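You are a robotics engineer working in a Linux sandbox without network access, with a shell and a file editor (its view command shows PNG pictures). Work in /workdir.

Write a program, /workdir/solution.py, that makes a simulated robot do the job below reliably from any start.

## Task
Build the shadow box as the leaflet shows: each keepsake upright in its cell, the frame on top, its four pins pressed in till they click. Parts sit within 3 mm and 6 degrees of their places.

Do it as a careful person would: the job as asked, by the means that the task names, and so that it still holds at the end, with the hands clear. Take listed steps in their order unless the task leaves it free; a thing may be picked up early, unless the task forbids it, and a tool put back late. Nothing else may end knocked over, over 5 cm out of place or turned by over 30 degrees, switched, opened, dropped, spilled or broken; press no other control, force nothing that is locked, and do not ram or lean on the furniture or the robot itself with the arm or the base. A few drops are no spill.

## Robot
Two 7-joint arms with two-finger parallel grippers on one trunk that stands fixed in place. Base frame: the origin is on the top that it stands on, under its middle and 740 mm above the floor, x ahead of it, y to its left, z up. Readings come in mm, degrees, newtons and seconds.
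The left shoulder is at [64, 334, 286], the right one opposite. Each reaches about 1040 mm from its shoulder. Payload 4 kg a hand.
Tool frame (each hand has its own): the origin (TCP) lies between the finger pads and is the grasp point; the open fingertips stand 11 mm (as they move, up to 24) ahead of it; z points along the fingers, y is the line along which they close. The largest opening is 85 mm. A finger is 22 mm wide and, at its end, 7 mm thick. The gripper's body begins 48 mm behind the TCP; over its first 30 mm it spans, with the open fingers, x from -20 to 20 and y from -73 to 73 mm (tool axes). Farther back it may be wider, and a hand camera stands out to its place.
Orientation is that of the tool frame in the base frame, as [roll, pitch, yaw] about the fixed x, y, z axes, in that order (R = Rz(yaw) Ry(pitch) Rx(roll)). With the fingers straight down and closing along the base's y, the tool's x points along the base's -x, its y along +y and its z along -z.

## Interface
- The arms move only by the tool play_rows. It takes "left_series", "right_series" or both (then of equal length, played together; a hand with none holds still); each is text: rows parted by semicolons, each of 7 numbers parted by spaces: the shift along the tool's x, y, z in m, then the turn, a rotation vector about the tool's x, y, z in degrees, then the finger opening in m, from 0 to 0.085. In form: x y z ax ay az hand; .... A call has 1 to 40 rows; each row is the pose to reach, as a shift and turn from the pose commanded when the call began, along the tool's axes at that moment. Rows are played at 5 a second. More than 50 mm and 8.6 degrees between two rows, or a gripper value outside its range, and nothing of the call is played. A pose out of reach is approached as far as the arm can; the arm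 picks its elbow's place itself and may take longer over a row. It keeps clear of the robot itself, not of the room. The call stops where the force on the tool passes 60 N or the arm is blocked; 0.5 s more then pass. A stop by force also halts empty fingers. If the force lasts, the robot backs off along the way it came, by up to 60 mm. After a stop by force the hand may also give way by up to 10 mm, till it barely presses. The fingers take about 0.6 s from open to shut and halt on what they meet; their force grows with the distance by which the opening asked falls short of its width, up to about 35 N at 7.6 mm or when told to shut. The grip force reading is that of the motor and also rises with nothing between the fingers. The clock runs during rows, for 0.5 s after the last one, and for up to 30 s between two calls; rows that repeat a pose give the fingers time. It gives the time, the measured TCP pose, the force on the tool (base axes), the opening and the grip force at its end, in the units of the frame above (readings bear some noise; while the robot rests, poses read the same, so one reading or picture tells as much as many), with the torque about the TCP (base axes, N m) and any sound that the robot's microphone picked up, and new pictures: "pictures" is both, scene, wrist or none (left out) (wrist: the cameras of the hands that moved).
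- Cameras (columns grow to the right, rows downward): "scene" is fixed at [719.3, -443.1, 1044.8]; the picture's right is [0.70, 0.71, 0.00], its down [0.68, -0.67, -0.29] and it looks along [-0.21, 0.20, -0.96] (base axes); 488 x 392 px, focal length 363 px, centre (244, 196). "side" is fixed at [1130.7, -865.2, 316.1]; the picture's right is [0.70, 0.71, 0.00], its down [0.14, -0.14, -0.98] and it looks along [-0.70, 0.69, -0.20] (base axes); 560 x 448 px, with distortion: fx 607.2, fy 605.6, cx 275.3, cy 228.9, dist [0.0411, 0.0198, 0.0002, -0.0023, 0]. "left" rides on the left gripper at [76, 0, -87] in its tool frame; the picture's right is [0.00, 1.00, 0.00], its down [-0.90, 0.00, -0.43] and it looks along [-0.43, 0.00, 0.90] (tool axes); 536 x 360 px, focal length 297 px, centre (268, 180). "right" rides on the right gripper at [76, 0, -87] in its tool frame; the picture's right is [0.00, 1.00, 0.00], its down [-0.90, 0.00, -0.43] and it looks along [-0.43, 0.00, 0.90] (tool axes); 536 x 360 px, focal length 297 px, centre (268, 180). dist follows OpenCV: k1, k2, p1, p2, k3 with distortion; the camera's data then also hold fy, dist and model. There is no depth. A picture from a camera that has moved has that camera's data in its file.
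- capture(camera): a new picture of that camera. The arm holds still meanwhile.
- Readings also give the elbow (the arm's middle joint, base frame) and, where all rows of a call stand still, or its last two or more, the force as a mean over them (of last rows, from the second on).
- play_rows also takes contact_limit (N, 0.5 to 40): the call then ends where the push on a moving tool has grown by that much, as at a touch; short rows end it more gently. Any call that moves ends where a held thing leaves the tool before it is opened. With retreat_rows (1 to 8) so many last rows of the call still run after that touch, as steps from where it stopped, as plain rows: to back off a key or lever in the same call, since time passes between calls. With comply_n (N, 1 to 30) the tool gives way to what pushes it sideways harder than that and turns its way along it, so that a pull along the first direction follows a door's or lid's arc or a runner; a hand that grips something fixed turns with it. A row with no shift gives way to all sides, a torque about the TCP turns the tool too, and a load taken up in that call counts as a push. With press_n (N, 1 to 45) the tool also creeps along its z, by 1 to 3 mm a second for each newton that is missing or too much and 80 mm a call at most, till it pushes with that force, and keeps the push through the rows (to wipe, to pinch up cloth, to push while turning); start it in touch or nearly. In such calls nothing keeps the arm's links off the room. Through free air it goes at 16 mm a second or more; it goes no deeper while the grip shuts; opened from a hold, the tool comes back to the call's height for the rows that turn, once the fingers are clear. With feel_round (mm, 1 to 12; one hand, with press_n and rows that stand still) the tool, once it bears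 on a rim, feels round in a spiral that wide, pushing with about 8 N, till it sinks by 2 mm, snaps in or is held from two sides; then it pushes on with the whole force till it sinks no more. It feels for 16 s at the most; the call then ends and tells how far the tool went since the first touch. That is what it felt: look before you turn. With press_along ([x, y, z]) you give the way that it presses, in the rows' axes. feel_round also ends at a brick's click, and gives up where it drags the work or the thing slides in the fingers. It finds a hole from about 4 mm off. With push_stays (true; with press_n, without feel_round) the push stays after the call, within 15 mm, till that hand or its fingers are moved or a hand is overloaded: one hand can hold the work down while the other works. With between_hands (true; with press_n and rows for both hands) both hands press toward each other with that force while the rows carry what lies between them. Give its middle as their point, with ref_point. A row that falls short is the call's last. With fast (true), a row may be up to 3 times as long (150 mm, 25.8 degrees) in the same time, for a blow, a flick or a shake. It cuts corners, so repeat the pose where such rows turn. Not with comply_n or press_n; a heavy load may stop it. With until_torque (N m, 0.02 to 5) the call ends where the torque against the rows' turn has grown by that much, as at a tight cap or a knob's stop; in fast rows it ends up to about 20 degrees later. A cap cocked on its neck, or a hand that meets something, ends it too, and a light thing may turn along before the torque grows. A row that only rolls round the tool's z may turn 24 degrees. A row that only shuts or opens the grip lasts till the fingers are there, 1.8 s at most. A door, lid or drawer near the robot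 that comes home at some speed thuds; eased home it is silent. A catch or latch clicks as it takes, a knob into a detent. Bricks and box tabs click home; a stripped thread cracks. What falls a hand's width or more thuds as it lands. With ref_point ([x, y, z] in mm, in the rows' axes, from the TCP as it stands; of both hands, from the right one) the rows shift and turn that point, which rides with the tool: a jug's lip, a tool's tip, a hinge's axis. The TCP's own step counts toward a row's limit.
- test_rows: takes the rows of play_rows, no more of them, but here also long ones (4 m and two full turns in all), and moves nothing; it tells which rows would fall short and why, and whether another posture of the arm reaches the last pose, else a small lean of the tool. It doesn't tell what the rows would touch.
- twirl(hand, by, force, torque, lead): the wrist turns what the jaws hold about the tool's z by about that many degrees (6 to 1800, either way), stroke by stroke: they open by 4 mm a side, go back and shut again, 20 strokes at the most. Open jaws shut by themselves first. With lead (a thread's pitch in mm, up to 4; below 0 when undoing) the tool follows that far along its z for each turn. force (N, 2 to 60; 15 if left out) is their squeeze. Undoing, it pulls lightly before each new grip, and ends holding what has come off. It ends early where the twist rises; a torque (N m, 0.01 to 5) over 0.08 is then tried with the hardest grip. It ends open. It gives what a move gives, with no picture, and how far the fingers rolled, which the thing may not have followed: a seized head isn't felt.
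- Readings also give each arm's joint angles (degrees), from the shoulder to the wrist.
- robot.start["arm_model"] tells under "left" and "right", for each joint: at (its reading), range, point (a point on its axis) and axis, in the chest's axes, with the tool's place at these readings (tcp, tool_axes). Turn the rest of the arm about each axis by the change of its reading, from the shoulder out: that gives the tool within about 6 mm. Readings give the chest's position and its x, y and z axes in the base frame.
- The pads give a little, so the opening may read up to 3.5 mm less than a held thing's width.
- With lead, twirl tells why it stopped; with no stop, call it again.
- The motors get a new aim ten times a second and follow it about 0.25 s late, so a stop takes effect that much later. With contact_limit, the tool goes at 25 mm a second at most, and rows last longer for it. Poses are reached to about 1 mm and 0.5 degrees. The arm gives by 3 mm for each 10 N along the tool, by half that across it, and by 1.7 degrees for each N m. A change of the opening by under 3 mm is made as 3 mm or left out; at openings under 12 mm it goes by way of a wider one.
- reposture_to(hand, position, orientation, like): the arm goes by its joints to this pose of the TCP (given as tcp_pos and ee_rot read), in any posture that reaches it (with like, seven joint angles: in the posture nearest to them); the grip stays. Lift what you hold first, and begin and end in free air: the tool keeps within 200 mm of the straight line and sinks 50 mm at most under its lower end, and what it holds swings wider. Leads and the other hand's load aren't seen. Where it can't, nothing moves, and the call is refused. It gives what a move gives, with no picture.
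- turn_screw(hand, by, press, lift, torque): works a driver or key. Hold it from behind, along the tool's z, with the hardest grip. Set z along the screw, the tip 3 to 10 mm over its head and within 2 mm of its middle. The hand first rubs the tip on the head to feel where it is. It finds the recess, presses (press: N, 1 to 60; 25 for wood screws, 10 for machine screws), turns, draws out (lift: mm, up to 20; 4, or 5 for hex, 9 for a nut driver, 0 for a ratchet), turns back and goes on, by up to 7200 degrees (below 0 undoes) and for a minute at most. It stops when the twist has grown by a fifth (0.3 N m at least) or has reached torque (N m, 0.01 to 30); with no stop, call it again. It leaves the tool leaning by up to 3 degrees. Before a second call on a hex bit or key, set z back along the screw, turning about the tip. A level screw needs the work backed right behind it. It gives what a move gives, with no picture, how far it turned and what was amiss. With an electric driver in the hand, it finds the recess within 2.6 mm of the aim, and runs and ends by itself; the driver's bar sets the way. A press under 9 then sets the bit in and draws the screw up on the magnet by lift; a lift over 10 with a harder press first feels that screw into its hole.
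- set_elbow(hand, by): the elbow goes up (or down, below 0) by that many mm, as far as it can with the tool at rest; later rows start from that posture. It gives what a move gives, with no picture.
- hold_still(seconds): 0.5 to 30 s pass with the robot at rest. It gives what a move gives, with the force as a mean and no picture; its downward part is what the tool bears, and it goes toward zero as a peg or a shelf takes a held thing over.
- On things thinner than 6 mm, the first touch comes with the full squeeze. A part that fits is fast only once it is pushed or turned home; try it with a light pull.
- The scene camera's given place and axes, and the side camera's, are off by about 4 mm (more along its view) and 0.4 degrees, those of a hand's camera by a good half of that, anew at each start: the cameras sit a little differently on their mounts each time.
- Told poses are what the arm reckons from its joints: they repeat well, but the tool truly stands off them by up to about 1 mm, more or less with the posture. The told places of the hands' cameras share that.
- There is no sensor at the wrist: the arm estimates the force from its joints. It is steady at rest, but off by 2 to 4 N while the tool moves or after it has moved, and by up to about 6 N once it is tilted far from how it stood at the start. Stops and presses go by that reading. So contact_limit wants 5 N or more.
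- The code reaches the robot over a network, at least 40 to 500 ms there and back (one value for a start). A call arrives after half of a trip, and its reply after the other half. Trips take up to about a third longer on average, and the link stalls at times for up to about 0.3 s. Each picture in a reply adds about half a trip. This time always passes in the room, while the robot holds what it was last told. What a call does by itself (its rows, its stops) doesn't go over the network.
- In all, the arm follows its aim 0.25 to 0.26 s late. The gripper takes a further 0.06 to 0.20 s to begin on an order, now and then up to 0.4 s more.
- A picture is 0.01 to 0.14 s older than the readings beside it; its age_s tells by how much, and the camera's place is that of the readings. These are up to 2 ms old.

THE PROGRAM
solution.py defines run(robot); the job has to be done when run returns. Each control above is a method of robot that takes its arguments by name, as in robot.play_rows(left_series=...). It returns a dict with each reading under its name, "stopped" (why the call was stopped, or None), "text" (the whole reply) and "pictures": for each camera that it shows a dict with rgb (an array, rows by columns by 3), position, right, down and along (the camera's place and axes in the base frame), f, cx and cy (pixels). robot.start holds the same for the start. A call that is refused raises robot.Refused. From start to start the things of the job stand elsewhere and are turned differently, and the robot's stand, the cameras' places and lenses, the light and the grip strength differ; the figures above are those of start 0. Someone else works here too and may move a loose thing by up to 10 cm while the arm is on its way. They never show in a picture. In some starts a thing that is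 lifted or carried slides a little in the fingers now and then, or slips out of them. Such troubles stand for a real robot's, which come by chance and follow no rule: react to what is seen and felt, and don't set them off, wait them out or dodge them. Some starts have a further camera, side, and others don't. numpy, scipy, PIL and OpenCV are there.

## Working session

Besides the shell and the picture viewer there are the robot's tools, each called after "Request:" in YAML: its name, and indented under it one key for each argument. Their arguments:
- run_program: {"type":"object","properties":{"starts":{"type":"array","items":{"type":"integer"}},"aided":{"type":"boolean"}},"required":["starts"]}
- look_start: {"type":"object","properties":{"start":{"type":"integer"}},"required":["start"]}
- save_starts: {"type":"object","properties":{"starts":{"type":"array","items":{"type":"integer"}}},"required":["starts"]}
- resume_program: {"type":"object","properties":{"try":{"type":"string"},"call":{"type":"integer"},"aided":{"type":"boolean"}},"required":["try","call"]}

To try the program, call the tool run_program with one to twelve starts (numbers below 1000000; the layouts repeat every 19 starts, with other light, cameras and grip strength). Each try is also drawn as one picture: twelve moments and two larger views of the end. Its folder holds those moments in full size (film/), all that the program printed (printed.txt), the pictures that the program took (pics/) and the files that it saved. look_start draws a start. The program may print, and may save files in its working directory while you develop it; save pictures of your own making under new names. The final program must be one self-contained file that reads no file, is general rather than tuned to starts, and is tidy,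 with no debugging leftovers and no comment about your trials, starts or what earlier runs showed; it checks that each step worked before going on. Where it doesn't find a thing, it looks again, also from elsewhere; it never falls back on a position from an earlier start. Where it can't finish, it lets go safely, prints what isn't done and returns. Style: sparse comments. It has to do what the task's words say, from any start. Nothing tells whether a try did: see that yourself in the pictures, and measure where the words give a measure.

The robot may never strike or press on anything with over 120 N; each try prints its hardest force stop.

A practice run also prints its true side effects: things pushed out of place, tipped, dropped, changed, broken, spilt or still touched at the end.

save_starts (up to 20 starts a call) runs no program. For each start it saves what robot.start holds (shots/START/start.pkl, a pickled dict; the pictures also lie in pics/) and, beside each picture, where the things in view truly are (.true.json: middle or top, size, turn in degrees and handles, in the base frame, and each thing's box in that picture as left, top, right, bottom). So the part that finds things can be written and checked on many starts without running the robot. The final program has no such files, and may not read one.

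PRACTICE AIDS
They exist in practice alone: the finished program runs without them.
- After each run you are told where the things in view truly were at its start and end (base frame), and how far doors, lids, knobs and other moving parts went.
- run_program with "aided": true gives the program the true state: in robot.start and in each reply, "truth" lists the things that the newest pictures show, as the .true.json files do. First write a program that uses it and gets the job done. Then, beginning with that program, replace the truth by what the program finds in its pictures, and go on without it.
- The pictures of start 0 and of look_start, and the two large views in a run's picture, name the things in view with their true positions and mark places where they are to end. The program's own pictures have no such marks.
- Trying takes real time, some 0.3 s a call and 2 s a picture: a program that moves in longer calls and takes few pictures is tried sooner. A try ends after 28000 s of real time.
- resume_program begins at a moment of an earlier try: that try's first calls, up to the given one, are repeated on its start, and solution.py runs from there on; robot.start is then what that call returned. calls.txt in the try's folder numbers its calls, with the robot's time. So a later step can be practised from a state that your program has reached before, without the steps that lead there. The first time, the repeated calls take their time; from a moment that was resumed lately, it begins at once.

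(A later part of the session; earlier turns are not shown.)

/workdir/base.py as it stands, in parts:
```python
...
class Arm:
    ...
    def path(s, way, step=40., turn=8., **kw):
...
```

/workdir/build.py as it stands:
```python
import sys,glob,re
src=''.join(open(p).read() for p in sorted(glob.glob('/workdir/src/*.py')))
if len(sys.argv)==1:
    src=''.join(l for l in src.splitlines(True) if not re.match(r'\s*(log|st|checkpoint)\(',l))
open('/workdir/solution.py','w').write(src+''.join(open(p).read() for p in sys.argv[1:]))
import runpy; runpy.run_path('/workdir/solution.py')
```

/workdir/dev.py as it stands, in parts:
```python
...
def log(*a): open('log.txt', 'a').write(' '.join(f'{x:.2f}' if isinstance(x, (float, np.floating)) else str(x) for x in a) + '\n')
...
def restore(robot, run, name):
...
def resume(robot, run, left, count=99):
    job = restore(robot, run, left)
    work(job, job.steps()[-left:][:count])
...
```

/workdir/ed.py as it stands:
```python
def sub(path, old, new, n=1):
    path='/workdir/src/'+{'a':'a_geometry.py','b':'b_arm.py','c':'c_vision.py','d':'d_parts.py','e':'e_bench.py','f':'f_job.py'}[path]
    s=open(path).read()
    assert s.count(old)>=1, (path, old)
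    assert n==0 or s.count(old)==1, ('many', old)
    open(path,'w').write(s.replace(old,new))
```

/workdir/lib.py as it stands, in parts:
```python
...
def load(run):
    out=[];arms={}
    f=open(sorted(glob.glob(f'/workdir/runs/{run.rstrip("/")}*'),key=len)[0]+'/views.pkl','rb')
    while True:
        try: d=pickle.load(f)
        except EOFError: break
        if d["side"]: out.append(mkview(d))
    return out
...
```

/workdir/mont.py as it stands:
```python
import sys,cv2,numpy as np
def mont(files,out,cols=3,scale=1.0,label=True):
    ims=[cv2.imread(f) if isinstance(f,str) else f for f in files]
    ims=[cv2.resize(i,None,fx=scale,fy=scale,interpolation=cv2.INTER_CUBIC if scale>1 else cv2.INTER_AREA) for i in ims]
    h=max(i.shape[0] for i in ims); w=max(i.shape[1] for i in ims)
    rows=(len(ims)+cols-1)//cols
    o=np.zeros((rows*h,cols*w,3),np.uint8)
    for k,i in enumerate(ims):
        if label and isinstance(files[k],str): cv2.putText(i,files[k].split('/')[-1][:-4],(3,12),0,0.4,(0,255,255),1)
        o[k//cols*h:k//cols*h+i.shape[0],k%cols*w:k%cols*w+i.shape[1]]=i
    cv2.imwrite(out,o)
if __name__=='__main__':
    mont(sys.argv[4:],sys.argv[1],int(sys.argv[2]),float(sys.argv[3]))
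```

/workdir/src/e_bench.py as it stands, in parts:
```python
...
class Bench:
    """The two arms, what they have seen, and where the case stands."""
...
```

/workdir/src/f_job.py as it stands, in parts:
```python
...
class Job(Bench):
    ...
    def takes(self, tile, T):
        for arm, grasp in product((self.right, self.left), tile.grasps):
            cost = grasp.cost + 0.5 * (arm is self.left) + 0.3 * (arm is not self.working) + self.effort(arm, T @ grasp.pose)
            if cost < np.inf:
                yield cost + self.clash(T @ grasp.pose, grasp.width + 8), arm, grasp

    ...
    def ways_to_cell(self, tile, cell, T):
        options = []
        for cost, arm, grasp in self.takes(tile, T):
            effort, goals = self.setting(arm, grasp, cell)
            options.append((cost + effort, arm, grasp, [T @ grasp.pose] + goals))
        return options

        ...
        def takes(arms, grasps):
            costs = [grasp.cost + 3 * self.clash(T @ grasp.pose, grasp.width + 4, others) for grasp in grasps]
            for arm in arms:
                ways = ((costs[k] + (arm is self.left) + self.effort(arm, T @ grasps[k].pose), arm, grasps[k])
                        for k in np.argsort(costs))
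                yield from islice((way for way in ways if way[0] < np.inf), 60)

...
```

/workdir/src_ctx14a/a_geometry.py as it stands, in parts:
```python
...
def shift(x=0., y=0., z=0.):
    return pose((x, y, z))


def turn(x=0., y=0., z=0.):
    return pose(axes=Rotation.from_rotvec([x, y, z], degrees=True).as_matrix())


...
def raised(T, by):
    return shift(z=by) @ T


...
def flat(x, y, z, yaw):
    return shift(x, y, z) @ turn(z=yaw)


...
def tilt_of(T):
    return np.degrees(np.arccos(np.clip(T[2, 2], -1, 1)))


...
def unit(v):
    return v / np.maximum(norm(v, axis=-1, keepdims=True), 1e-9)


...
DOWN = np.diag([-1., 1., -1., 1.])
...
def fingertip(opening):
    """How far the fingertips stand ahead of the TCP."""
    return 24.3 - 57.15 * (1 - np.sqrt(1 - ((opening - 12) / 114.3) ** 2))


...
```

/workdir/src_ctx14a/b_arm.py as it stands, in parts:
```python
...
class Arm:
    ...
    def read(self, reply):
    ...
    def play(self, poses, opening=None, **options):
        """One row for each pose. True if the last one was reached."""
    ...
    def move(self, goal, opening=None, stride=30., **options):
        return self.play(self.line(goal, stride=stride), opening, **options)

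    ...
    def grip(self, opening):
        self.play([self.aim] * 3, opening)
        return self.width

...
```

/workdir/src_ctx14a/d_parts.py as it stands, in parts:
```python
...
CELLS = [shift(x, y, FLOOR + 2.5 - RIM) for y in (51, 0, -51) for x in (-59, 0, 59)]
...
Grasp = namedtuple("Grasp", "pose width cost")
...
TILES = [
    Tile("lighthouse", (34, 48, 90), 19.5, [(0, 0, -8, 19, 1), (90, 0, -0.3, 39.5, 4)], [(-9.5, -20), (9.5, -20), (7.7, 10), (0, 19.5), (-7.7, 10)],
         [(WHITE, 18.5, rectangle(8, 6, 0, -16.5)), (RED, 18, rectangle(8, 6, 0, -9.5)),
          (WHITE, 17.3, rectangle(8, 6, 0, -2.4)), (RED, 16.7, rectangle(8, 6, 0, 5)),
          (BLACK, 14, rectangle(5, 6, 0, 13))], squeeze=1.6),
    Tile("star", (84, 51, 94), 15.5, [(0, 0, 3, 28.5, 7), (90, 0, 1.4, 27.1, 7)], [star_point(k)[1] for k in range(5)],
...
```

```bash
cd /workdir && sed -n 400,740p src/f_job.py
```

```text
        """One corner dips into the cell and slides into the cell's corner; the tile is levelled there and lowered."""
        def tool(place, opening=grasp.width):
            T = place @ inv(held)
            return self.case @ raised(T, fouling(cell, T, opening))

        arm, held = self.working, inv(grasp.pose)
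        for _ in range(5):
            held = self.hover(entry(cell, -3.5, 13, 10), held, tile)
            arm.move(tool(entry(cell, -3.5, 3, 10)), stride=3)
            arm.through([tool(entry(cell, *stop)) for stop in ((-3.5, -6.5, 10), (3.5, -6.5, 10), (2, -6.5, 10), (2, -7, 0))], 1.5, 2)
            st(arm, 'entered')
            if arm.at[2, 3] - arm.aim[2, 3] < 2:
                low = at_height(entry(cell, 2, 0, 0), cell[2, 3] + 0.5) @ inv(held)
                drop = fouling(cell, raised(cell, 0.5) @ inv(held), grasp.width + 4)
                goal = self.case @ raised(low, min(drop, 16))
                arm.move(goal, stride=3, contact_limit=6)
                st(arm, 'down %.0f, short by %.1f' % (drop, arm.at[2, 3] - goal[2, 3]))
                if (arm.at @ held)[2, 3] < max(WALL - 12, (goal @ held)[2, 3] + 3):
                    return self.release(grasp.width + 4)
            arm.move(raised(arm.aim, 22), stride=3)
        raise Setback("it does not go into its cell")

    def inspect(self, tile, cell):
        """The pose in which the tile has come to rest in this cell, or None."""
        view = self.look_at((self.case @ cell)[:3, 3], 170)
        if not self.see_case(view):
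            self.regain_case(view)
            view = self.look_at((self.case @ cell)[:3, 3], 170)
        likeness, T = tile.in_cell(view, self.case @ cell)
        log('  rests', between(self.case @ cell, T), likeness)
        return T if likeness > 0.5 else None

    def fit_tile(self, tile, cell):
        def seated(T):
            return norm(between(self.case @ cell, tile.nearest(T, self.case @ cell))) < 6

        T = self.locate(tile)
        if self.wedged(T):
            self.work_loose(tile, T)
            T = self.locate(tile)
        for _ in range(3):
            if not seated(T):
                T = self.bring_near(tile, cell, T)
                self.set_tile(tile, cell, self.take_tile(tile, T, partial(self.ways_to_cell, tile, cell))[0])
            T = self.inspect(tile, cell)
            if T is None:
                break
            if seated(T):
                return self.filled.append(cell)
        raise Setback("it does not lie flat in its cell")

    # ---- frame

    def find_frame(self):
        for view in self.scan((3, 2, 0, 4)):
            fit = FRAME.spot(view, BENCH, (27, 49, 15))
            log('frame', info(fit.pose), fit.score)
            if fit.score > 0.4:
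                self.use(self.right)
                view = self.look_at(fit.pose[:3, 3], 265, lean=15, row=140)
                fit = FRAME.near(view, FRAME.match(view, fit.pose, [4, 4, 3, 2, 2, 3]).pose)
                log('frame', info(fit.pose), fit.score)
                if fit.score > 0.4:
                    return view, fit.pose
        raise Setback("it is not to be seen")

    def take_frame(self):
        """Takes the frame by one rail; tells the grasp and the frame's seat in the case's axes."""
        view, T = self.find_frame()
        arm, options = self.right, []
        for grasp, a in product(FRAME.grasps, (0, 180)):
            goals = [T @ grasp.pose, self.case @ flat(0, 0, 12, a) @ grasp.pose]
            cost = grasp.cost + sum(self.effort(arm, goal) for goal in goals) + self.clash(goals[0], 27)
            options.append((cost + norm(between(*goals)[3:]) / 90, arm, grasp, goals))
        grasp, goals = self.choose(options)
        arm.travel(raised(goals[0], 25), self.carry, 85)
        close = arm.look()
        if Fit(FRAME, [close], T, [1, 1, .5, .2, .2, .5]).share < 0.5:
            raise Setback("it is no longer where it was")
        self.take(Fit(FRAME, [close, view], T, [2, 2, 1, .5, .5, 2]).pose @ grasp.pose, grasp.width, 11, bulky=True)
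        return grasp, inv(self.case) @ goals[1] @ inv(grasp.pose)

    def fit_frame(self):
        """Tilted a little, one corner of the lip finds its corner of the case first."""
        grasp, seat = self.take_frame()
        arm = self.working
        rail, ahead = np.round(grasp.pose[:2, 3] / 90), np.round(grasp.pose[:2, 0])
        held = self.hover(seat @ shift(*(35 * ahead - 24 * rail), 20), inv(grasp.pose), FRAME)
        x, y = rail + ahead
        corner = shift(86 * x, 74 * y, -15)
        stops = [self.case @ seat @ shift(x * toward, y * toward, height) @ corner @ turn(-y * tilt, x * tilt) @ inv(held @ corner)
                 for toward, height, tilt in ((-2.5, 14, 1.5), (-2.5, 6, 1.5), (-2.5, 1.2, 1.5), (1.5, 1.2, 1.5), (0.5, 0.5, 0), (0, -0.5, 0))]
        arm.through(stops[:2], 6, 2)
        arm.through(stops[2:], 0.8, 0.4)
        st(arm, 'down')
        self.release(grasp.width + 11)
        for distance, lean in ((250, 15), (290, 28), (270, 0)):
            view = self.look_at(self.case[:3, 3], distance, lean=lean, row=140)
            fit = FRAME.near(view, FRAME.spot(view, around(self.case, 240), [RIM + 12]).pose)
            heights = apply(fit.pose, lifted(HOLES, 0))[:, 2]
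            log('  frame on', between(self.case, fit.pose), fit.score, heights)
            if fit.score > 0.75:
                break
        if fit.score < 0.4 or heights.max() > RIM + 13.3 or heights.min() < RIM + 9:
            raise Setback("it does not sit in the case")
        self.top, self.height, self.case = FRAME, heights.mean(), levelled(fit.pose, RIM)
        self.carry = 120.

    # ---- pins

    def footing(self, point):
        """The height of what a pin's head lies on; beside the board it could not lie so near the edge."""
        return max(self.level(point), BOARD_TOP * covers(Box(self.board, 128, 145), point))

    def pin_views(self):
        """Views, each with the score that earns a close look. The glass comes last, as brass keepsakes show through it."""
        for view in self.scan((0, 1, 4, 5, 2, 3)):
            view.hide(apply(self.case, prism(rectangle(200, 176), -RIM, 25)))
            yield view, 0.4
        yield from product(list(self.views.values()), [0.15])
        self.use(self.right)
        yield self.look_at_case(200), 0.4

    def find_pin(self):
        """A loose pin as seen from close by, and that view."""
        views = self.pin_views()
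        while True:
            while not self.loose:
                view, least = next(views, (None, 0))
                if view is None:
                    self.false = []
                    raise Setback("no loose pin is to be seen")
                found = pins_in(view, BENCH, self.footing, least)
                self.loose = [fit for fit in found if all(apart(fit.pose, T) > 12 for T in self.false)]
                log('pins', [(f.stance, *f.pose[:3, 3].round().tolist(), round(heading_of(f.pose)), round(float(f.score), 2)) for f in self.loose])
            easy = (fit for fit in self.loose if any(way[0] < 13 for way in self.ways_with_pin(fit)))
            fit = next(easy, self.loose[0])
            self.loose.remove(fit)
            self.false.append(fit.pose)
            self.choose(self.ways_with_pin(fit))
            close, view = self.look_at_pin(fit)
            if close:
                self.false.pop()
                return close, view

    def look_at_pin(self, fit):
        view = self.look_at(apply(fit.pose, (0, 0, 2)), 130, lean=10)
        found = pins_in(view, around(fit.pose, 30), self.footing, 0.7 if fit.pose[2, 3] > RIM else 0.55)
        log('  close', [(f.stance, *f.pose[:3, 3].round(1).tolist(), round(heading_of(f.pose)), round(float(f.score), 2)) for f in found])
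        return min(found, key=lambda f: apart(f.pose, fit.pose), default=None), view

    def ways_with_pin(self, fit):
        """Grasps that bring the pin to a free hole, or that lay it out for such a grasp."""
        T, both = fit.pose, (self.right, self.left)
        others = [Box(levelled(other.pose, other.pose[2, 3] + 12), 10, 10) for other in self.loose if apart(other.pose, T) > 8]
        holes = [self.case @ flat(*HOLES[k], 22, a) for k in range(4) if k not in self.pinned for a in range(0, 360, 10)]
        holes = [((max(P[1, 3] for P in holes) - hole[1, 3]) / 60, hole) for hole in holes]

        def takes(arms, grasps):
            costs = [grasp.cost + 3 * self.clash(T @ grasp.pose, grasp.width + 4, others) for grasp in grasps]
            for arm in arms:
                ways = ((costs[k] + (arm is self.left) + self.effort(arm, T @ grasps[k].pose), arm, grasps[k])
                        for k in np.argsort(costs))
                yield from islice((way for way in ways if way[0] < np.inf), 60)

        if fit.stance == "standing":
            return self.transfers(T, takes(both, grasps_round(shift(z=-1.1), (0, -10, -20, 10))), holes, self.awkward)
        if fit.stance == "upended":
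            toppling = [(cost, raised(P, 2) @ shift(z=5.5) @ turn(y=-50) @ shift(z=-5.5)) for cost, P in self.layouts()]
            return self.transfers(T, takes(both, grasps_round(upended((0, 0, 6.5)), (20, -20))), toppling)
        yaws = [wrap(yaw_of(P) - heading_of(T), 90) for P in (self.board, self.case)]
        return (self.transfers(T, takes(both[:1], grasps_to_insert()), holes, self.awkward)
                + self.transfers(T, takes(both, grasps_to_shift(yaws)), self.layouts()))

    def awkward(self, T):
        """0 where the hand's camera faces the case's middle and the lug under the hand is well clear of the frame."""
        facing = apply(T, (0, 0, 20)) - apply(T, (76, 0, -87))
        lug = max(self.level(p) + 8 - p[2] for p in apply(T, LUG))
        return (1 - unit(facing[:2]) @ unit((self.case - T)[:2, 3])) / 2 + max(0, lug) / 4

    def layouts(self):
        """Costs and poses of a pin laid on the board for the right hand."""
        spots = [apply(self.board, (x, y, 6.5)) for x, y in product((20, 60), (-40, 0, 40))]
        spot = max(spots, key=lambda p: min([60] + [norm(p - fit.pose[:3, 3]) for fit in self.loose]) + p[0] / 10)
        grasp = grasps_to_insert()[0].pose
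        return [(4 + 6 * self.laid + self.effort(self.right, P @ grasp), P) for P in (lying(spot, a) for a in range(0, 360, 30))]

    def take_pin(self, fit, view):
        """Tells the pin's pose in the hand and where it is to go."""
        grasp, goals = self.choose(self.ways_with_pin(fit))
        arm, pin, T = self.working, fit.part, fit.pose
        arm.travel(raised(goals[0], 30), self.carry, 60)
        close = arm.look()
        self.mask(close, T[:3, 3], behind=False)
        if close.colours(apply(T, np.vstack(pin.bodies)))[1].mean() > 0.5:
            slack = [.5, 2, 2, 5, 3, .1] if fit.stance == "lying" else [2, 2, .5, .1, .1, .1]
            T = Fit(pin, [view, close] if view.arm is arm else [close], T, slack, (6, 3, 2, 2)).pose
            log('  two views', between(fit.pose, T), pin.overlap(close, brass_in(close), T))
            if pin.overlap(close, brass_in(close), T) < 0.4:
                raise Setback("it is no longer where it was")
        resting = lying(apply(T, (0, 0, 5.5)), heading_of(T)) if fit.stance == "lying" else at_height(T, fit.pose[2, 3])
        gripped = self.take(resting @ grasp.pose, grasp.width, 5, squeeze=grasp.width - 4, least=9)
        return inv(gripped) @ T, goals[1] @ inv(grasp.pose)

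    def see_hole(self, k, view):
        hole = at_height(self.case, self.height) @ shift(*HOLES[k])
        fit = Fit(HOLE, [view], hole, [2, 2, .01, .01, .01, .01], (6, 3, 2))
        log('  hole', between(hole, fit.pose)[:2], fit.share, fit.count)
        if fit.share < 0.7 or fit.count < 6.5 or apart(fit.pose, hole) > 3:
            return False
        self.case = shift(*(fit.pose - hole)[:2, 3]) @ self.case
        return True

    def insert_pin(self, held, end):
        arm, end = self.working, inv(self.case) @ end
        k = norm(HOLES - end[:2, 3], axis=1).argmin()
        square = turn(z=-np.degrees(np.arctan2(held[1, 0], held[1, 1])))
        held, touching = held @ square, flat(*HOLES[k], self.height - RIM + 19, yaw_of(end)) @ square
        for _ in range(3):
            held = self.hover(raised(touching, 14), held, LYING, partial(self.see_hole, k))
            if self.feel_for_hole(self.case @ touching @ inv(held), held):
                self.pinned.append(k)
                return self.release(22)
        raise Setback("it does not go into its hole")

    def feel_for_hole(self, goal, held):
        """One camera leaves the tip's distance in doubt; where the tip misses, the height of the touch settles it."""
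        def sinks(T):
            arm.move(raised(T, 5), stride=4)
            arm.move(raised(T, -6), stride=1.2, contact_limit=7)
            st(arm, 'peck %.1f' % (T[2, 3] - arm.at[2, 3]))
            return arm.at[2, 3] < T[2, 3] - 4.5

        arm = self.working
        sight = apply(goal @ held, (0, 0, -19)) - apply(goal, arm.mount[:3, 3])
        x, y = unit(sight[:2])
        for along, across in ((0, 0), (0, 0), (2.2, 0), (-2.2, 0), (0, 2.2), (0, -2.2), (4.4, 0), (-4.4, 0)):
            T = shift(x * along - y * across, y * along + x * across) @ goal
            if sinks(T):
                return self.sink_pin(T) > 6.5
            early = arm.at[2, 3] + 0.7 - goal[2, 3]
            if abs(early) > 6:
                raise Setback("it does not sit in the fingers as it should")
            if along == across == 0:
                goal = shift(*sight * early / sight[2]) @ goal
            arm.move(raised(arm.aim, 5), stride=3)
        return False

    def sink_pin(self, touching):
        """Pushes the pin in so far that it stands by itself, stirring it off a ledge in the hole. Tells its depth."""
        def depth():
            return touching[2, 3] - arm.at[2, 3]

        arm = self.working
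        arm.move(raised(touching, -13), stride=1.5, contact_limit=12)
        st(arm, 'in %.1f' % depth())
        for radius in (1, 2, 2):
            if depth() < 10:
                pushed = raised(touching, -min(depth() + 4, 13))
                arm.play([shift(x, y) @ pushed for x, y in disc(radius, sides=10)] + [pushed] * 2)
                st(arm, 'stirred %.1f' % depth())
        return depth()

    def press_pin(self, k):
        """Shut fingers press the head down, harder step by step, till it clicks. They stir a pin that hangs on an edge."""
        arm = self.working
        ways = [shift(*HOLES[k], self.height - RIM + 12) @ pointing(yaw) @ shift(z=-fingertip(0)) for yaw in range(0, 360, 20)]
        home = min(ways, key=lambda T: self.effort(arm, self.case @ T) + 2 * self.awkward(self.case @ T)
                   + norm(between(arm.aim, self.case @ T)[3:]) / 200)
        arm.rise(120)
        arm.grip(0)
        self.hover(raised(home, 36))
        home = self.case @ home
        arm.move(raised(home, 16), stride=6)
        left = 0.
        for depth in (-4, *range(-4, 33, 3)):
            drift = np.clip((arm.at - home)[:2, 3] - arm.force[:2] / 5, -2, 2)
            goal = shift(*-drift) @ at_height(arm.aim, home[2, 3] - depth)
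            stirring = [shift(x, y) @ goal for x, y in disc(3, sides=12) if left > 6]
            arm.play(arm.line(goal, stride=2) + stirring + [goal] * 2)
            left, clicked = arm.at[2, 3] - home[2, 3], "snap" in arm.reply["text"]
            st(arm, 'pressed %.1f' % left)
            if clicked or (left < 0.5 and depth > 7) or arm.force[2] > 48 or arm.reply["stopped"]:
                break
        arm.move(raised(home, 30), stride=4)
        if left < -4 and not clicked:
            self.pinned.remove(k)
            raise Setback("it is not in its hole")
        if left >= 0.5 and not clicked:
            raise Setback("it does not click")

    def fit_pin(self):
        for _ in range(4):
            if len(self.pinned) > self.pressed:
                self.press_pin(self.pinned[-1])
                self.pressed, self.laid = self.pressed + 1, 0
                return
            fit, view = self.find_pin()
            held, end = self.take_pin(fit, view)
            if tilt_of(end) < 45:
                self.insert_pin(held, end)
            else:
                self.lay(end @ inv(held))
                self.laid += 1
                fit.stance, fit.pose = "lying", lying(apply(end, (0, 0, 5.5)), heading_of(end))
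                self.loose.insert(0, fit)
        raise Setback("it cannot be brought to a hole")


def succeeds(robot, name, task):
    try:
        task()
        return True
    except (Setback, robot.Refused, ValueError, cv2.error) as setback:
        print(f"{name}: {setback}")
        log('SETBACK', name, setback, '' if isinstance(setback, Setback) else 'BUG ' + traceback.format_exc())
        return False


def work(job, steps):
    robot, failures = job.robot, 0
    while steps and failures < 8:
        log('STEP', steps[0][0], job.working.reply['time'])
        if succeeds(robot, *steps[0]):
            steps, failures, job.failed, job.planned, job.false = steps[1:], 0, [], [], []
            checkpoint(job, len(steps))
        else:
            failures += 1
            succeeds(robot, "clearing the hand", job.recover)
    succeeds(robot, "raising the hand", job.rest)
    print("Not done: " + ", ".join(name for name, _ in steps) if steps else "The shadow box is built.")


def run(robot):
    job = Job(robot)
    work(job, job.steps())
```

```bash
cd /workdir && cat t44.py; cat rs.py; cat pl.sh; cat ed.py; ls runs | tail -50 | tr '\n' ' '; python3 t44.py spool 085 090 093
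```

```text
import glob,re,sys
import numpy as np
name=sys.argv[1]
for d in sorted(sum((glob.glob(f'runs/{r}*') for r in sys.argv[2:]),[])):
    try: L=open(d+'/log.txt').read().split('\n')
    except: continue
    tr={}
    for l in open(d+'/trace.txt'):
        tr.setdefault(int(l.split()[0]),l)
    step='';seen=None;first=True
    for i,l in enumerate(L):
        if l.startswith('STEP'): step=l
        if 'see_tile' in l: c=int(l.split()[-1]); seen=[float(x) for x in re.findall(r'-?\d+\.?\d*',L[i+1])]
        if l.startswith('   gripped') and name in step and first:
            first=False
            rows=[tr[k] for k in range(c+1,c+9) if k in tr]
            ws=[float(re.search(r' w ([\d.]+)',r).group(1)) for r in rows]
            rot=eval(re.search(r'rot (\[.*?\])',rows[2]).group(1))
            at=[float(x) for x in re.search(r'at \[(.*?)\]',rows[2]).group(1).split()]
            bad=L[i+1].startswith('SETBACK')
            print(d[5:8],d.split('start')[1].ljust(3),rows[0].split()[2][0],'lean %3.0f roll %2.0f'%(rot[1],180-abs(rot[0])),'z %.1f'%at[2],'tile z %.1f tilt %.1f'%(seen[2],seen[4]),ws[1:7],'CRACK' if any('crack' in r for r in rows) else '','BAD' if bad else '')
import sys,glob,re
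for d in sorted(glob.glob('/workdir/runs/'+sys.argv[1]+'*')):
    L=open(d+'/log.txt').read().split('\n')
    cps=[l for l in L if l.startswith('    cp')]
    print('==',d.split('/')[-1],cps[-1].strip() if cps else '',[l for l in L if l.startswith('STEP')][-1].split()[-1])
    last=None;n=0
    for i,l in enumerate(L):
        if l.startswith('SETBACK'):
            if l!=last: print('  ',i,l[8:130])
            last=l
# pl.sh run from to : compact log
sed -n "$2,$3p" runs/$1/log.txt | grep -v "case moved\|^board\|test_rows\|recover at\|pins \[\]" | sed -E 's/ err \[[^]]*\]//; s/stopped in row.*/STOP/; s/ +/ /g; s/\/(look_at|hover|scan)//; s/ call / c/' | cut -c1-170 | awk '/^ #/{printf "%s",$0; next} {print}'
def sub(path, old, new, n=1):
    path='/workdir/src/'+{'a':'a_geometry.py','b':'b_arm.py','c':'c_vision.py','d':'d_parts.py','e':'e_bench.py','f':'f_job.py'}[path]
    s=open(path).read()
    assert s.count(old)>=1, (path, old)
    assert n==0 or s.count(old)==1, ('many', old)
    open(path,'w').write(s.replace(old,new))
090_start108 090_start109 090_start110 090_start111 090_start112 090_start113 090_start114 090_start115 091_start111 092_start92 093_start116 093_start117 093_start118 093_start119 093_start120 093_start121 093_start122 093_start123 093_start124 093_start125 093_start126 093_start127 094_start116 095_start116 096_start116 097_start116 098_start116 099_start116 100_start116 101_start116 102_start116 103_start116 104_start118 105_start118 106_start118 107_start116 108_start116 109_start116 110_start116 111_start116 112_start123 113_start116 114_start81 115_start82 116_start116 117_start116 118_start116 119_start116 120_start123 121_start123 085 84  r lean  28 roll  0 z 37.2 tile z 10.4 tilt 2.3 [36.5, 26.5, 23.5, 26.5, 23.5, 23.5]  
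085 85  r lean  27 roll  0 z 37.1 tile z 10.6 tilt 2.6 [36.4, 26.3, 24.1, 24.1, 26.6, 23.8]  
085 86  r lean -11 roll  0 z 36.5 tile z 10.3 tilt 0.9 [36.5, 26.4, 24.0, 26.9, 23.5, 23.5]  
085 87  l lean  -3 roll  0 z 35.5 tile z 10.6 tilt 2.9 [36.3, 26.5, 23.9, 26.9, 23.9, 23.7]  
085 88  r lean  28 roll  0 z 37.1 tile z 10.4 tilt 2.5 [36.5, 26.5, 23.5, 26.5, 23.5, 23.5]  
085 89  r lean  28 roll  0 z 37.1 tile z 10.7 tilt 2.5 [36.1, 26.0, 23.5, 26.0, 23.5, 23.5]  
085 90  l lean -12 roll  6 z 34.0 tile z 9.6 tilt 13.0 [36.3, 26.3, 24.1, 26.6, 23.7, 23.7]  
085 91  r lean  28 roll  0 z 37.1 tile z 10.6 tilt 2.7 [36.5, 26.4, 23.7, 24.0, 26.9, 23.7]  
085 92  r lean -22 roll  0 z 36.9 tile z 10.1 tilt 2.7 [36.0, 26.0, 23.6, 26.4, 22.8, 22.8]  
085 94  l lean  -2 roll  1 z 35.1 tile z 9.9 tilt 2.4 [36.4, 26.5, 23.9, 26.7, 23.7, 23.7]  
085 95  l lean   8 roll  1 z 36.8 tile z 10.6 tilt 2.0 [36.1, 26.0, 23.5, 26.3, 23.5, 23.5]  
090 103 r lean  27 roll  0 z 37.1 tile z 10.8 tilt 2.6 [36.0, 25.9, 23.7, 26.4, 23.2, 23.2]  
090 104 r lean  28 roll  0 z 37.0 tile z 10.4 tilt 2.4 [36.4, 26.4, 23.2, 26.0, 23.6, 23.6]  
090 106 l lean  -3 roll  0 z 35.6 tile z 10.4 tilt 2.9 [36.4, 26.3, 24.1, 26.9, 23.5, 23.5]  
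090 107 r lean  27 roll  0 z 37.4 tile z 10.5 tilt 2.7 [36.4, 26.4, 23.6, 26.8, 23.6, 23.6]  
090 108 r lean  27 roll  0 z 37.1 tile z 10.3 tilt 2.7 [36.4, 26.0, 24.0, 26.4, 23.6, 23.6]  
090 109 l lean  -6 roll 10 z 34.7 tile z 10.2 tilt 11.9 [36.5, 26.4, 23.7, 26.4, 22.7, 22.7]  
090 110 r lean  27 roll  0 z 37.3 tile z 10.6 tilt 2.5 [36.3, 26.4, 24.0, 26.7, 23.7, 23.7]  
090 112 r lean -35 roll 10 z 33.4 tile z 7.3 tilt 9.2 [35.9, 26.0, 23.9, 26.8, 23.7, 23.7]  BAD
090 113 l lean  -2 roll  0 z 35.0 tile z 10.0 tilt 1.6 [36.5, 26.4, 24.0, 26.9, 23.7, 23.7]  
090 114 l lean   8 roll  1 z 36.6 tile z 10.2 tilt 2.1 [36.0, 26.0, 24.0, 26.4, 23.6, 23.6]  
090 115 l lean   2 roll  0 z 31.9 tile z 6.9 tilt 11.5 [36.0, 25.9, 24.0, 26.4, 23.5, 23.5]  
093 117 r lean  32 roll  0 z 36.9 tile z 10.8 tilt 2.5 [36.5, 26.5, 23.5, 25.9, 23.5, 23.5]  
093 118 r lean  28 roll  0 z 37.0 tile z 10.5 tilt 2.3 [36.4, 26.4, 23.6, 23.6, 26.8, 23.2]  
093 119 l lean  -8 roll  9 z 34.8 tile z 9.6 tilt 11.9 [36.4, 26.4, 24.0, 26.8, 23.6, 23.6]  
093 120 r lean  17 roll  0 z 37.1 tile z 10.2 tilt 2.7 [36.0, 26.5, 23.9, 26.8, 23.6, 23.6]  
093 121 r lean  17 roll  0 z 37.0 tile z 10.2 tilt 2.9 [36.0, 26.0, 24.0, 26.4, 23.6, 23.6]  
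093 122 r lean  28 roll  0 z 37.2 tile z 10.7 tilt 2.5 [36.0, 25.9, 23.6, 26.5, 23.6, 23.6]  
093 123 r lean  28 roll  0 z 37.0 tile z 10.8 tilt 2.4 [36.0, 26.0, 23.6, 23.6, 26.4, 22.3] CRACK BAD
093 124 r lean -10 roll  0 z 36.6 tile z 7.7 tilt 1.0 [36.1, 26.0, 23.5, 26.4, 23.1, 23.1]  
093 125 l lean  -3 roll  0 z 35.8 tile z 10.7 tilt 2.8 [35.6, 26.8, 23.6, 26.4, 23.6, 23.6]  
093 126 r lean  28 roll  0 z 37.1 tile z 11.1 tilt 2.4 [36.0, 25.9, 24.0, 26.4, 23.5, 23.5]  
093 127 r lean  27 roll  0 z 36.9 tile z 10.3 tilt 2.4 [36.4, 26.4, 23.6, 26.4, 23.6, 23.6]  
```

```bash
cd /workdir && cat lib.py | head -40; ls shots | head -30 | tr '\n' ' '; grep -n "STEP the spool" -A14 runs/093_start123/log.txt | cut -c1-200 | head -40; python3 t44.py lighthouse 085 090 093
```

```text
import glob,pickle,types
for _p in sorted(glob.glob('/workdir/src/*.py'))+['/workdir/dev.py']: exec(compile(open(_p).read(),_p,'exec'))
from mont import mont
def load(run):
    out=[];arms={}
    f=open(sorted(glob.glob(f'/workdir/runs/{run.rstrip("/")}*'),key=len)[0]+'/views.pkl','rb')
    while True:
        try: d=pickle.load(f)
        except EOFError: break
        if d["side"]: out.append(mkview(d))
    return out
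def mkview(d):
    T=d['told']; h,w=d['rgb'].shape[:2]
    a=d['side'] and types.SimpleNamespace(side=d['side'],mount=d['mount'],correction=d['corr'],width=d['width'],gain=d.get('gain',np.ones(3,np.float32)),load=[])
    v=View(dict(rgb=d['rgb'],f=d['f'],cx=w/2,cy=h/2,position=T[:3,3],right=T[:3,0],down=T[:3,1],along=T[:3,2]),a); v.name=d['name']; v.d=d
    return v
def show(v,fits=(),s=2,mask=False,crop=None):
    im=cv2.resize(v.rgb.clip(0,255).astype(np.uint8)[...,::-1].copy(),None,fx=s,fy=s,interpolation=cv2.INTER_CUBIC).copy()
    if mask:
        m=cv2.resize(v.free,None,fx=s,fy=s,interpolation=0); cv2.drawContours(im,cv2.findContours(m,cv2.RETR_LIST,1)[0],-1,(255,0,255),1)
    for f in fits:
        for m in f.marks:
            if m.view is v and len(m.points):
                e=m.errors(f.pose)[0]
                for p,ee,ss in zip(v.project(apply(f.pose,m.points)),e,m.strength):
                    cv2.circle(im,tuple(int(x) for x in (p+.5)*s),1,(0,255,0) if abs(ee)<.8 and ss>.5 else (0,0,255),-1)
    if crop is not None: im=im[int(crop[1]*s):int(crop[3]*s),int(crop[0]*s):int(crop[2]*s)].copy()
    cv2.putText(im,str(getattr(v,'name','')),(3,12),0,0.4,(0,255,255),1)
    return im
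import json
def truth(i):
    seen={}
    for f in glob.glob(f'/workdir/shots/{i%19}/pics/*.true.json'):
        for t in json.load(open(f))['things']: seen[t['name']]=t
    return seen
0 1 10 11 12 13 14 15 16 17 18 2 3 4 5 6 7 8 9 233:STEP the spool 625.60
234-  located [ 135.7 -216.7    8.3  173.     0.7] 0.88
235-  plan right 2.90 2.25 24
236-    #57 see_tile r call 339
237-  seen [ 137.2 -217.3   10.8  173.2    2.4] 0.92
238-   gripped at [ 137.7 -213.1   37.2] err [-0.3 -0.  -0.3  0.2  0.1  0.1] F [3.2 0.2 1.4] w 22.30  
239-SETBACK the spool it was not gripped 
240-   recover at [ 137.7 -213.1   37.2] err [-0.3 -0.  -0.3  0.2  0.1  0.1] F [3.2 0.2 1.4] w 22.30  
241:STEP the spool 646.90
242-  located None 0
243-    #58 look_at_case/look_at r call 350
244-  case moved [ 0.53  0.2   0.27 -0.08] 0.98 176.00 [0.06 0.05 0.03]
245-    #59 inspect/look_at r call 352
246-  case moved [0.06 0.45 0.25 0.1 ] 1.00 77.00 [0.19 0.11 0.04]
247-  rests [-0.    4.03 12.43 34.    0.   -0.  ] 0.00
248-  located [ 665.3 -229.6    9.    91.6    0.4] 0.26
249-    #60 locate/scan r call 356
250-board [ 248.7 -175.2    7.9    0.     0. ] 0.94 133.00
251-  located [ 134.3 -216.5    8.6  172.8    0.8] 0.69
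252-  plan right 5.93 2.25 24
253-  elbow right [ 44.9  38.2 -36.4 135.2  30.9  49.6 -26.4]
254-    #61 see_tile r call 361
255-  seen [ 137.2 -224.4    3.9  173.     0.6] 0.88
--
259:STEP the spool 679.60
260-  located None 0
261-    #62 look_at_case/look_at r call 371
262-  case moved [ 0.05 -0.21 -0.06 -0.03] 0.96 172.00 [0.06 0.05 0.03]
263-    #63 inspect/look_at r call 373
264-  case moved [0.05 0.05 0.13 0.01] 1.00 77.00 [0.19 0.11 0.04]
265-  rests [ 0.    4.03 12.43 34.   -0.    0.  ] 0.00
266-  located [ 665.4 -229.7    9.2   92.2    0.3] 0.23
267-    #64 locate/scan r call 377
268-board [ 248.7 -175.2    8.    -0.     0. ] 0.94 132.79
269-  located [ 134.6 -217.2    8.5   -7.6    1.1] 0.72
270-    #65 bring_near/scan r call 380
271-board [ 248.8 -175.2    8.    -0.     0. ] 0.94 132.65
272-  relay 5.00 1.58 [[332.0, -107.0, 8.0], [332.0, -149.0, 8.0], [332.0, -189.0, 8.0], [332.0, -231.0, 8.0]]
273-  plan left 1.58 0.25 24
--
085 84  l lean  -0 roll  0 z 35.5 tile z 9.7 tilt 0.4 [31.3, 21.3, 18.4, 21.6, 18.4, 18.4]  
085 85  l lean   0 roll  0 z 34.9 tile z 9.3 tilt 0.3 [31.3, 21.2, 18.4, 21.6, 18.4, 18.4]  
085 86  r lean  10 roll  0 z 36.3 tile z 9.4 tilt 0.0 [31.2, 21.6, 18.7, 21.1, 18.5, 18.5]  
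085 87  l lean -21 roll  0 z 37.3 tile z 9.6 tilt 1.0 [31.3, 21.2, 18.4, 21.2, 17.9, 22.8]  BAD
085 88  l lean  -0 roll  0 z 35.1 tile z 10.0 tilt 0.3 [31.3, 21.3, 18.4, 21.6, 18.4, 18.4]  
085 89  r lean  10 roll  0 z 36.3 tile z 9.8 tilt 0.4 [30.8, 20.7, 18.5, 21.3, 18.5, 18.5]  
085 90  l lean -19 roll  1 z 37.8 tile z 9.7 tilt 1.2 [31.1, 21.1, 18.5, 21.1, 18.5, 18.5]  
085 91  l lean  -0 roll  0 z 35.1 tile z 9.2 tilt 0.1 [31.2, 21.1, 18.4, 21.6, 18.4, 18.4]  
085 92  r lean  10 roll  0 z 36.3 tile z 9.6 tilt 0.2 [31.3, 21.2, 18.9, 21.6, 18.9, 18.9]  
085 94  r lean  10 roll  0 z 36.5 tile z 10.1 tilt 0.3 [30.8, 20.9, 18.3, 20.9, 18.8, 18.8]  
085 95  l lean  -0 roll  0 z 35.5 tile z 9.6 tilt 0.6 [30.8, 20.7, 18.8, 20.7, 18.5, 18.5]  
090 103 l lean  -0 roll  0 z 36.0 tile z 8.9 tilt 0.4 [31.2, 21.1, 18.9, 21.6, 18.9, 18.9]  
090 104 l lean  -0 roll  0 z 35.1 tile z 9.7 tilt 0.2 [31.2, 21.2, 18.4, 21.6, 18.4, 18.4]  
090 106 l lean   0 roll  0 z 35.3 tile z 9.0 tilt 0.2 [31.1, 21.3, 18.8, 21.6, 18.8, 18.8]  
090 107 l lean  -0 roll  0 z 35.0 tile z 9.5 tilt 0.1 [31.2, 21.2, 18.4, 21.6, 18.4, 18.4]  
090 108 l lean  -0 roll  0 z 35.3 tile z 9.4 tilt 0.3 [31.2, 21.2, 18.4, 21.6, 18.4, 18.4]  
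090 109 l lean -20 roll  0 z 36.9 tile z 8.3 tilt 1.7 [31.2, 21.1, 18.4, 21.1, 18.4, 18.4]  
090 110 l lean  -0 roll  0 z 34.9 tile z 9.5 tilt 0.1 [31.2, 21.3, 18.3, 20.7, 18.3, 18.3]  
090 111 r lean  10 roll  0 z 36.6 tile z 9.0 tilt 0.2 [30.7, 20.9, 18.3, 21.2, 18.3, 18.3]  
090 112 l lean   0 roll  0 z 34.8 tile z 10.1 tilt 0.4 [31.2, 21.3, 18.7, 21.6, 18.7, 18.7]  
090 113 r lean -10 roll  0 z 36.8 tile z 10.5 tilt 0.6 [30.7, 20.8, 18.9, 21.1, 18.4, 18.4]  
090 114 l lean  -0 roll  0 z 35.1 tile z 9.7 tilt 0.4 [31.2, 21.2, 18.4, 21.2, 18.4, 18.4]  
090 115 l lean -19 roll  1 z 37.3 tile z 9.3 tilt 1.6 [31.2, 21.6, 18.5, 21.6, 18.5, 18.5]  
093 116 l lean  10 roll  0 z 36.4 tile z 9.2 tilt 0.5 [31.4, 21.8, 18.2, 21.8, 17.6, 22.7]  BAD
093 117 l lean   0 roll  0 z 35.6 tile z 8.8 tilt 0.5 [31.3, 21.3, 18.4, 21.6, 18.9, 18.9]  
093 118 l lean   0 roll  0 z 35.4 tile z 9.5 tilt 0.2 [31.2, 21.2, 18.4, 21.6, 18.4, 18.4]  
093 119 l lean  -1 roll  0 z 35.1 tile z 9.7 tilt 0.5 [31.2, 21.2, 18.8, 21.6, 18.8, 18.8]  
093 120 r lean  10 roll  0 z 36.5 tile z 9.3 tilt 0.4 [31.1, 21.6, 18.4, 21.6, 18.4, 18.4]  
093 121 r lean  10 roll  0 z 36.6 tile z 9.6 tilt 0.2 [30.8, 20.4, 18.4, 21.2, 18.0, 18.0]  
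093 122 l lean   0 roll  0 z 36.0 tile z 8.8 tilt 0.3 [31.1, 21.2, 18.7, 21.6, 18.7, 18.7]  
093 123 l lean   0 roll  0 z 34.9 tile z 9.3 tilt 0.6 [31.3, 21.1, 18.3, 21.1, 18.3, 18.3]  
093 124 r lean -10 roll  0 z 36.8 tile z 10.2 tilt 0.3 [31.2, 21.1, 18.5, 21.1, 18.5, 18.5]  
093 125 l lean  20 roll  0 z 37.4 tile z 10.0 tilt 0.3 [31.2, 21.2, 18.4, 21.6, 18.4, 18.4]  
093 126 l lean   0 roll  0 z 35.2 tile z 9.6 tilt 0.4 [31.2, 21.1, 18.5, 21.1, 18.5, 18.5]  
093 127 l lean   0 roll  0 z 35.2 tile z 8.9 tilt 0.2 [31.2, 21.2, 18.4, 21.6, 18.4, 18.4]  
```

```bash
cd /workdir && cat > t45.py <<'EOF'
from lib import *
import sys,re
def fake(i):
    s=pickle.load(open(f'/workdir/shots/{i%19}/start.pkl','rb'))
    return types.SimpleNamespace(start=s)
def regrasp(tile,div):
    out=[]
    for k,g in enumerate(tile.grasps):
        lean=list(range(-40,41,10))[k%9]; rank=k//18
        out.append(Grasp(g.pose,g.width,rank+(lean/div)**2))
    return out
done=set()
for d in sorted(glob.glob('runs/093_*')+glob.glob('runs/090_*')+glob.glob('runs/085_*')):
    i=int(d.split('start')[1])
    if i%19 in done: continue
    L=open(d+'/log.txt').read().split('\n')
    row=[]
    try:
      for name,left in (('lighthouse',14),('star',13),('spool',6)):
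        tile=[t for t in TILES if t.name==name][0]; cell=CELLS[TILES.index(tile)]
        job=restore(fake(i),d[5:],left)
        k=[k for k,l in enumerate(L) if l.startswith('STEP the '+name)][0]
        seen=[l for l in L[k:] if l.startswith('  seen')][0]
        x,y,z,yaw,tl=[float(x) for x in re.findall(r'-?\d+\.?\d*',seen)][:5]
        T=flat(x,y,z,yaw); g0=tile.grasps
        s=f'{name[:4]} ({x:4.0f},{y:4.0f})'
        for div in (20,7):
            tile.grasps=regrasp(tile,div)
            w=min(job.ways_to_cell(tile,cell,T),key=lambda w:w[0],default=None)
            if w is None: s+=' none'; continue
            k=[g is w[2] for g in tile.grasps].index(True)
            s+=f' {w[1].side[0]}{list(range(-40,41,10))[k%9]:+3d} r{k//18} {w[0]:4.1f}'
        t=min(job.takes(tile,T),key=lambda w:w[0]); k=[g is t[2] for g in tile.grasps].index(True)
        s+=f' take {t[1].side[0]}{list(range(-40,41,10))[k%9]:+3d} {t[0]:4.1f}'
        tile.grasps=g0
        row.append(s)
    except Exception as e: continue
    done.add(i%19); print(i%19,i,' | '.join(row))
EOF
time python3 t45.py
```

```text
8 84 ligh ( 249,-204) l +0 r0  0.8 l +0 r0  0.8 take l +0  0.8 | star ( 332,-128) r +0 r0  1.3 r +0 r0  1.3 take r +0  0.3 | spoo ( 135,-239) r-30 r0  3.1 r-30 r0 19.2 take l +0  2.4
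9 85 ligh ( 248,-204) l +0 r0  0.8 l +0 r0  0.8 take l +0  0.8 | star ( 332,-128) r +0 r0  1.3 r +0 r0  1.3 take r +0  0.3 | spoo ( 136,-218) r-30 r0  2.9 r-30 r0 19.0 take l +0  1.6
10 86 ligh ( 298,-205) r+10 r0  0.7 l +0 r0  0.8 take l +0  0.8 | star ( 408,-108) r +0 r0  1.0 r +0 r0  1.0 take r +0  0.0 | spoo ( 570,-242) r +0 r0  0.0 r +0 r0  0.0 take r +0  0.0
11 87 ligh ( 248,-205) l+20 r0  2.9 l+10 r1  6.6 take l +0  0.8 | star ( 334,-126) r +0 r0  1.0 r +0 r0  1.0 take r +0  0.0 | spoo ( 164,-204) l +0 r0  0.8 l +0 r0  0.8 take l +0  0.8
12 88 ligh ( 248,-204) l +0 r0  0.8 l +0 r0  0.8 take l +0  0.8 | star ( 440, -54) r +0 r0  1.3 r +0 r0  1.3 take r +0  0.3 | spoo ( 163,-206) r-30 r0  2.7 r-30 r0 18.8 take l +0  0.8
13 89 ligh ( 254,-149) r-10 r0  0.2 l +0 r0  0.8 take l +0  0.8 | star ( 333,-127) r +0 r0  1.0 r +0 r0  1.0 take r +0  0.0 | spoo ( 163,-207) r-30 r0  2.7 r-30 r0 18.8 take l +0  0.8
14 90 ligh ( 248,-206) l-20 r0  2.2 r-10 r1  6.6 take l +0  0.8 | star ( 333,-128) r +0 r0  1.3 r +0 r0  1.3 take r +0  0.3 | spoo ( 120,-197) l +0 r0  1.3 l +0 r0  1.3 take l +0  0.8
15 91 ligh ( 248,-204) l +0 r0  0.8 l +0 r0  0.8 take l +0  0.8 | star ( 440, -56) r +0 r0  1.3 r +0 r0  1.3 take r +0  0.3 | spoo ( 163,-206) r-30 r0  2.7 r-30 r0 18.8 take l +0  0.8
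16 92 ligh ( 298,-206) r-10 r0  0.7 l +0 r0  0.8 take l +0  0.8 | star ( 401, -76) r +0 r0  1.0 r +0 r0  1.0 take r +0  0.0 | spoo ( 219,-206) r-20 r0  1.8 r-20 r0  8.9 take l +0  0.8
18 94 ligh ( 258,-203) r+10 r0  2.6 r+10 r0  4.4 take l +0  0.8 | star ( 475, -61) r +0 r0  1.0 r +0 r0  1.0 take r +0  0.0 | spoo ( 172,-216) l +0 r0  0.8 l +0 r0  0.8 take l +0  0.8
0 95 ligh ( 240,-167) l +0 r0  0.8 l +0 r0  0.8 take l +0  0.8 | star ( 349,-108) r +0 r0  1.3 r +0 r0  1.3 take r +0  0.3 | spoo ( 130,-229) l+30 r0  4.3 l+30 r0 20.4 take l +0  3.4
17 112 ligh ( 253,-196) l +0 r0  0.8 l +0 r0  0.8 take l +0  0.8 | star ( 337,-118) r +0 r0  1.3 r +0 r0  1.3 take r +0  0.3 | spoo ( 109,-213) r-30 r0  2.9 r-30 r0 19.1 take l +0  1.1
1 115 ligh ( 298,-205) l+20 r0  1.8 r +0 r0  1.9 take l +0  0.8 | star ( 380,-110) r +0 r0  1.3 r +0 r0  1.3 take r +0  0.3 | spoo ( 155,-219) l+10 r0  1.1 l +0 r0  1.2 take l +0  0.8
3 117 ligh ( 248,-204) l +0 r0  0.8 l +0 r0  0.8 take l +0  0.8 | star ( 332,-127) r +0 r0  1.3 r +0 r0  1.3 take r +0  0.3 | spoo ( 163,-203) r-30 r0  2.6 r-30 r0 18.7 take l +0  0.8
4 118 ligh ( 248,-205) l +0 r0  0.8 l +0 r0  0.8 take l +0  0.8 | star ( 503, -99) r +0 r0  1.3 r +0 r0  1.3 take r +0  0.3 | spoo ( 163,-207) r-30 r0  2.7 r-30 r0 18.8 take l +0  0.8
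5 119 ligh ( 270,-183) l +0 r0  0.8 l +0 r0  0.8 take l +0  0.8 | star ( 333,-128) r +0 r0  1.3 r +0 r0  1.3 take r +0  0.3 | spoo ( 119,-198) r-40 r1  inf r-40 r1  inf take l +0  0.8
6 120 ligh ( 298,-205) r-10 r0  0.7 l +0 r0  0.8 take l +0  0.8 | star ( 414,-113) r +0 r0  1.0 r +0 r0  1.0 take r +0  0.0 | spoo ( 193,-169) r-20 r0  1.4 r-20 r0  8.6 take l +0  0.8
7 121 ligh ( 298,-204) r-10 r0  0.7 l +0 r0  0.8 take l +0  0.8 | star ( 383,-126) r +0 r0  1.0 r +0 r0  1.0 take r +0  0.0 | spoo ( 213,-205) r-20 r0  1.8 r-20 r0  9.0 take l +0  0.8
real	0m30.266s
user	0m29.901s
sys	0m0.170s
```

```bash
cd /workdir && grep "cp 6 \|cp 14 " runs/093_start123/log.txt runs/093_start116/log.txt runs/085_start87/log.txt; cat > e43.py <<'EOF'
from ed import sub
sub('d','''    Squeeze is how far under that width the jaws are sent; it is small for brittle keepsakes.
''','''    Squeeze is how far under that width the jaws are sent. It is small for brittle keepsakes,
    which are taken from straight above where that can be done.
''')
sub('d','rank + (lean / 20) ** 2))','rank + (lean / (7 if squeeze < 3 else 20)) ** 2))')
EOF
python3 e43.py
cat > exp.py <<'EOF'

def variant(name):
    import os
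    p = f'/workdir/v/count_{name}'
    k = int(open(p).read()) if os.path.exists(p) else 0
    open(p, 'w').write(str(k + 1))
    return k
def trials(arm, width, seq, n, dz=(-0.3, 1.0), seed=0):
    rng = np.random.default_rng(seed); base = arm.aim; tip = shift(z=fingertip(width))
    x = unit(base[:3, 0] * [1, 1, 0]); y = base[:3, 1]; c = shift(*(base @ tip)[:3, 3])
    res = []
    for k in range(n):
        T = shift(*(x * rng.uniform(-1.5, 1.5) + y * rng.uniform(-1, 1))) @ c @ turn(z=rng.uniform(-1.5, 1.5)) @ inv(c) @ raised(base, rng.uniform(*dz))
        arm.grip(width + 8); arm.play([raised(T, 1), T, T])
        out = []
        for o in seq:
            try: arm.grip(o)
            except Setback: out.append('LEFT')
            out.append(f"{arm.width}{'*' if 'crack' in arm.reply['text'] else ''}")
        res.append(out[-1] if 'LEFT' not in out and '*' not in ''.join(out) else ' '.join(out))
        if arm.width < seq[-1] + 0.6 or '*' in res[-1]: break
    print(arm.side, 'tilt %.1f' % tilt_of(base @ DOWN), seq, len(res), '|', ' '.join(res))
class Done(BaseException): pass
def trial_take(self, goal, width, play, squeeze=9., bulky=False, least=None):
    arm = self.working
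    arm.move(raised(goal, 22), width + play, stride=6)
    arm.move(goal, stride=4, contact_limit=8)
    trials(arm, width, (width + 2.2, width - 1, width + 2.2, width - squeeze), 30, seed=variant('t'))
    raise Done()
def run(robot):
    Bench.take = trial_take
    t = robot.start['time']
    try:
        if t > 500: resume(robot, '093_start123', 6, 1)
        else: resume(robot, '093_start116', 14, 1)
    except Done: pass
EOF
python3 build.py dev.py exp.py
```

```text
runs/093_start123/log.txt:    cp 14 call 146
runs/093_start123/log.txt:    cp 6 call 335
runs/093_start116/log.txt:    cp 14 call 147
runs/085_start87/log.txt:    cp 14 call 150
runs/085_start87/log.txt:    cp 6 call 521
```

Request:
resume_program:
  try: "093_start123"
  call: 335

```text
start 123: the program ran to its end; ended at 676 s after 32 calls; force stops 0; side effects: sb spool is still touched; picture: runs/122_start123/film.png
truly, at the start (base frame, mm): keepsake case middle [495.0, -182.0, 18.0], turned 0.0 degrees; lighthouse tile middle [248.0, -205.0, 19.0], turned -3.0 degrees; star tile middle [333.0, -128.0, 17.0], turned 0.0 degrees; boat tile middle [163.0, -282.0, 18.0], turned 3.0 degrees; compass tile middle [109.0, -102.0, 14.0], turned 163.0 degrees; heart tile middle [333.0, -282.0, 18.0], turned 2.0 degrees; bottle tile middle [248.0, -128.0, 18.0], turned -2.0 degrees; house tile middle [238.0, -310.0, 18.0], turned -111.0 degrees; photo tile middle [333.0, -205.0, 17.0], turned -3.0 degrees; spool tile middle [137.0, -215.0, 20.0], turned 173.0 degrees; long divider middle [755.0, -319.0, 17.0], turned 2.0 degrees; short divider middle [753.0, -254.0, 17.0], turned 2.0 degrees; long divider middle [754.0, -286.0, 17.0], turned 2.0 degrees; short divider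 middle [752.0, -221.0, 17.0], turned 2.0 degrees; glazed frame middle [748.0, -110.0, 20.0], turned 2.0 degrees; corner pin middle [186.0, -108.0, 15.0], turned 176.0 degrees
truly, at the end (base frame, mm): keepsake case middle [499.0, -177.0, 18.0], turned 0.0 degrees; lighthouse tile middle [440.0, -126.0, 17.0], turned 0.0 degrees; star tile middle [499.0, -126.0, 15.0], turned 0.0 degrees; boat tile middle [556.0, -126.0, 16.0], turned 0.0 degrees; compass tile middle [440.0, -176.0, 15.0], turned 0.0 degrees; heart tile middle [499.0, -176.0, 16.0], turned 0.0 degrees; bottle tile middle [559.0, -176.0, 16.0], turned 0.0 degrees; house tile middle [441.0, -227.0, 16.0], turned 0.0 degrees; photo tile middle [499.0, -228.0, 15.0], turned 2.0 degrees; spool tile middle [138.0, -215.0, 20.0], turned 173.0 degrees; long divider middle [499.0, -202.0, 19.0], turned 0.0 degrees; short divider middle [528.0, -177.0, 19.0], turned 90.0 degrees; long divider middle [499.0, -151.0, 19.0], turned 0.0 degrees; short divider middle [469.0, -177.0, 19.0], turned 90.0 degrees; glazed frame middle [748.0, -110.0, 20.0], turned 2.0 degrees; corner pin middle [185.0, -112.0, 15.0], turned -96.0 degrees
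left tilt 2.5 (26.2, 23, 26.2, 22.0) 2 | 22.9 22.3
```

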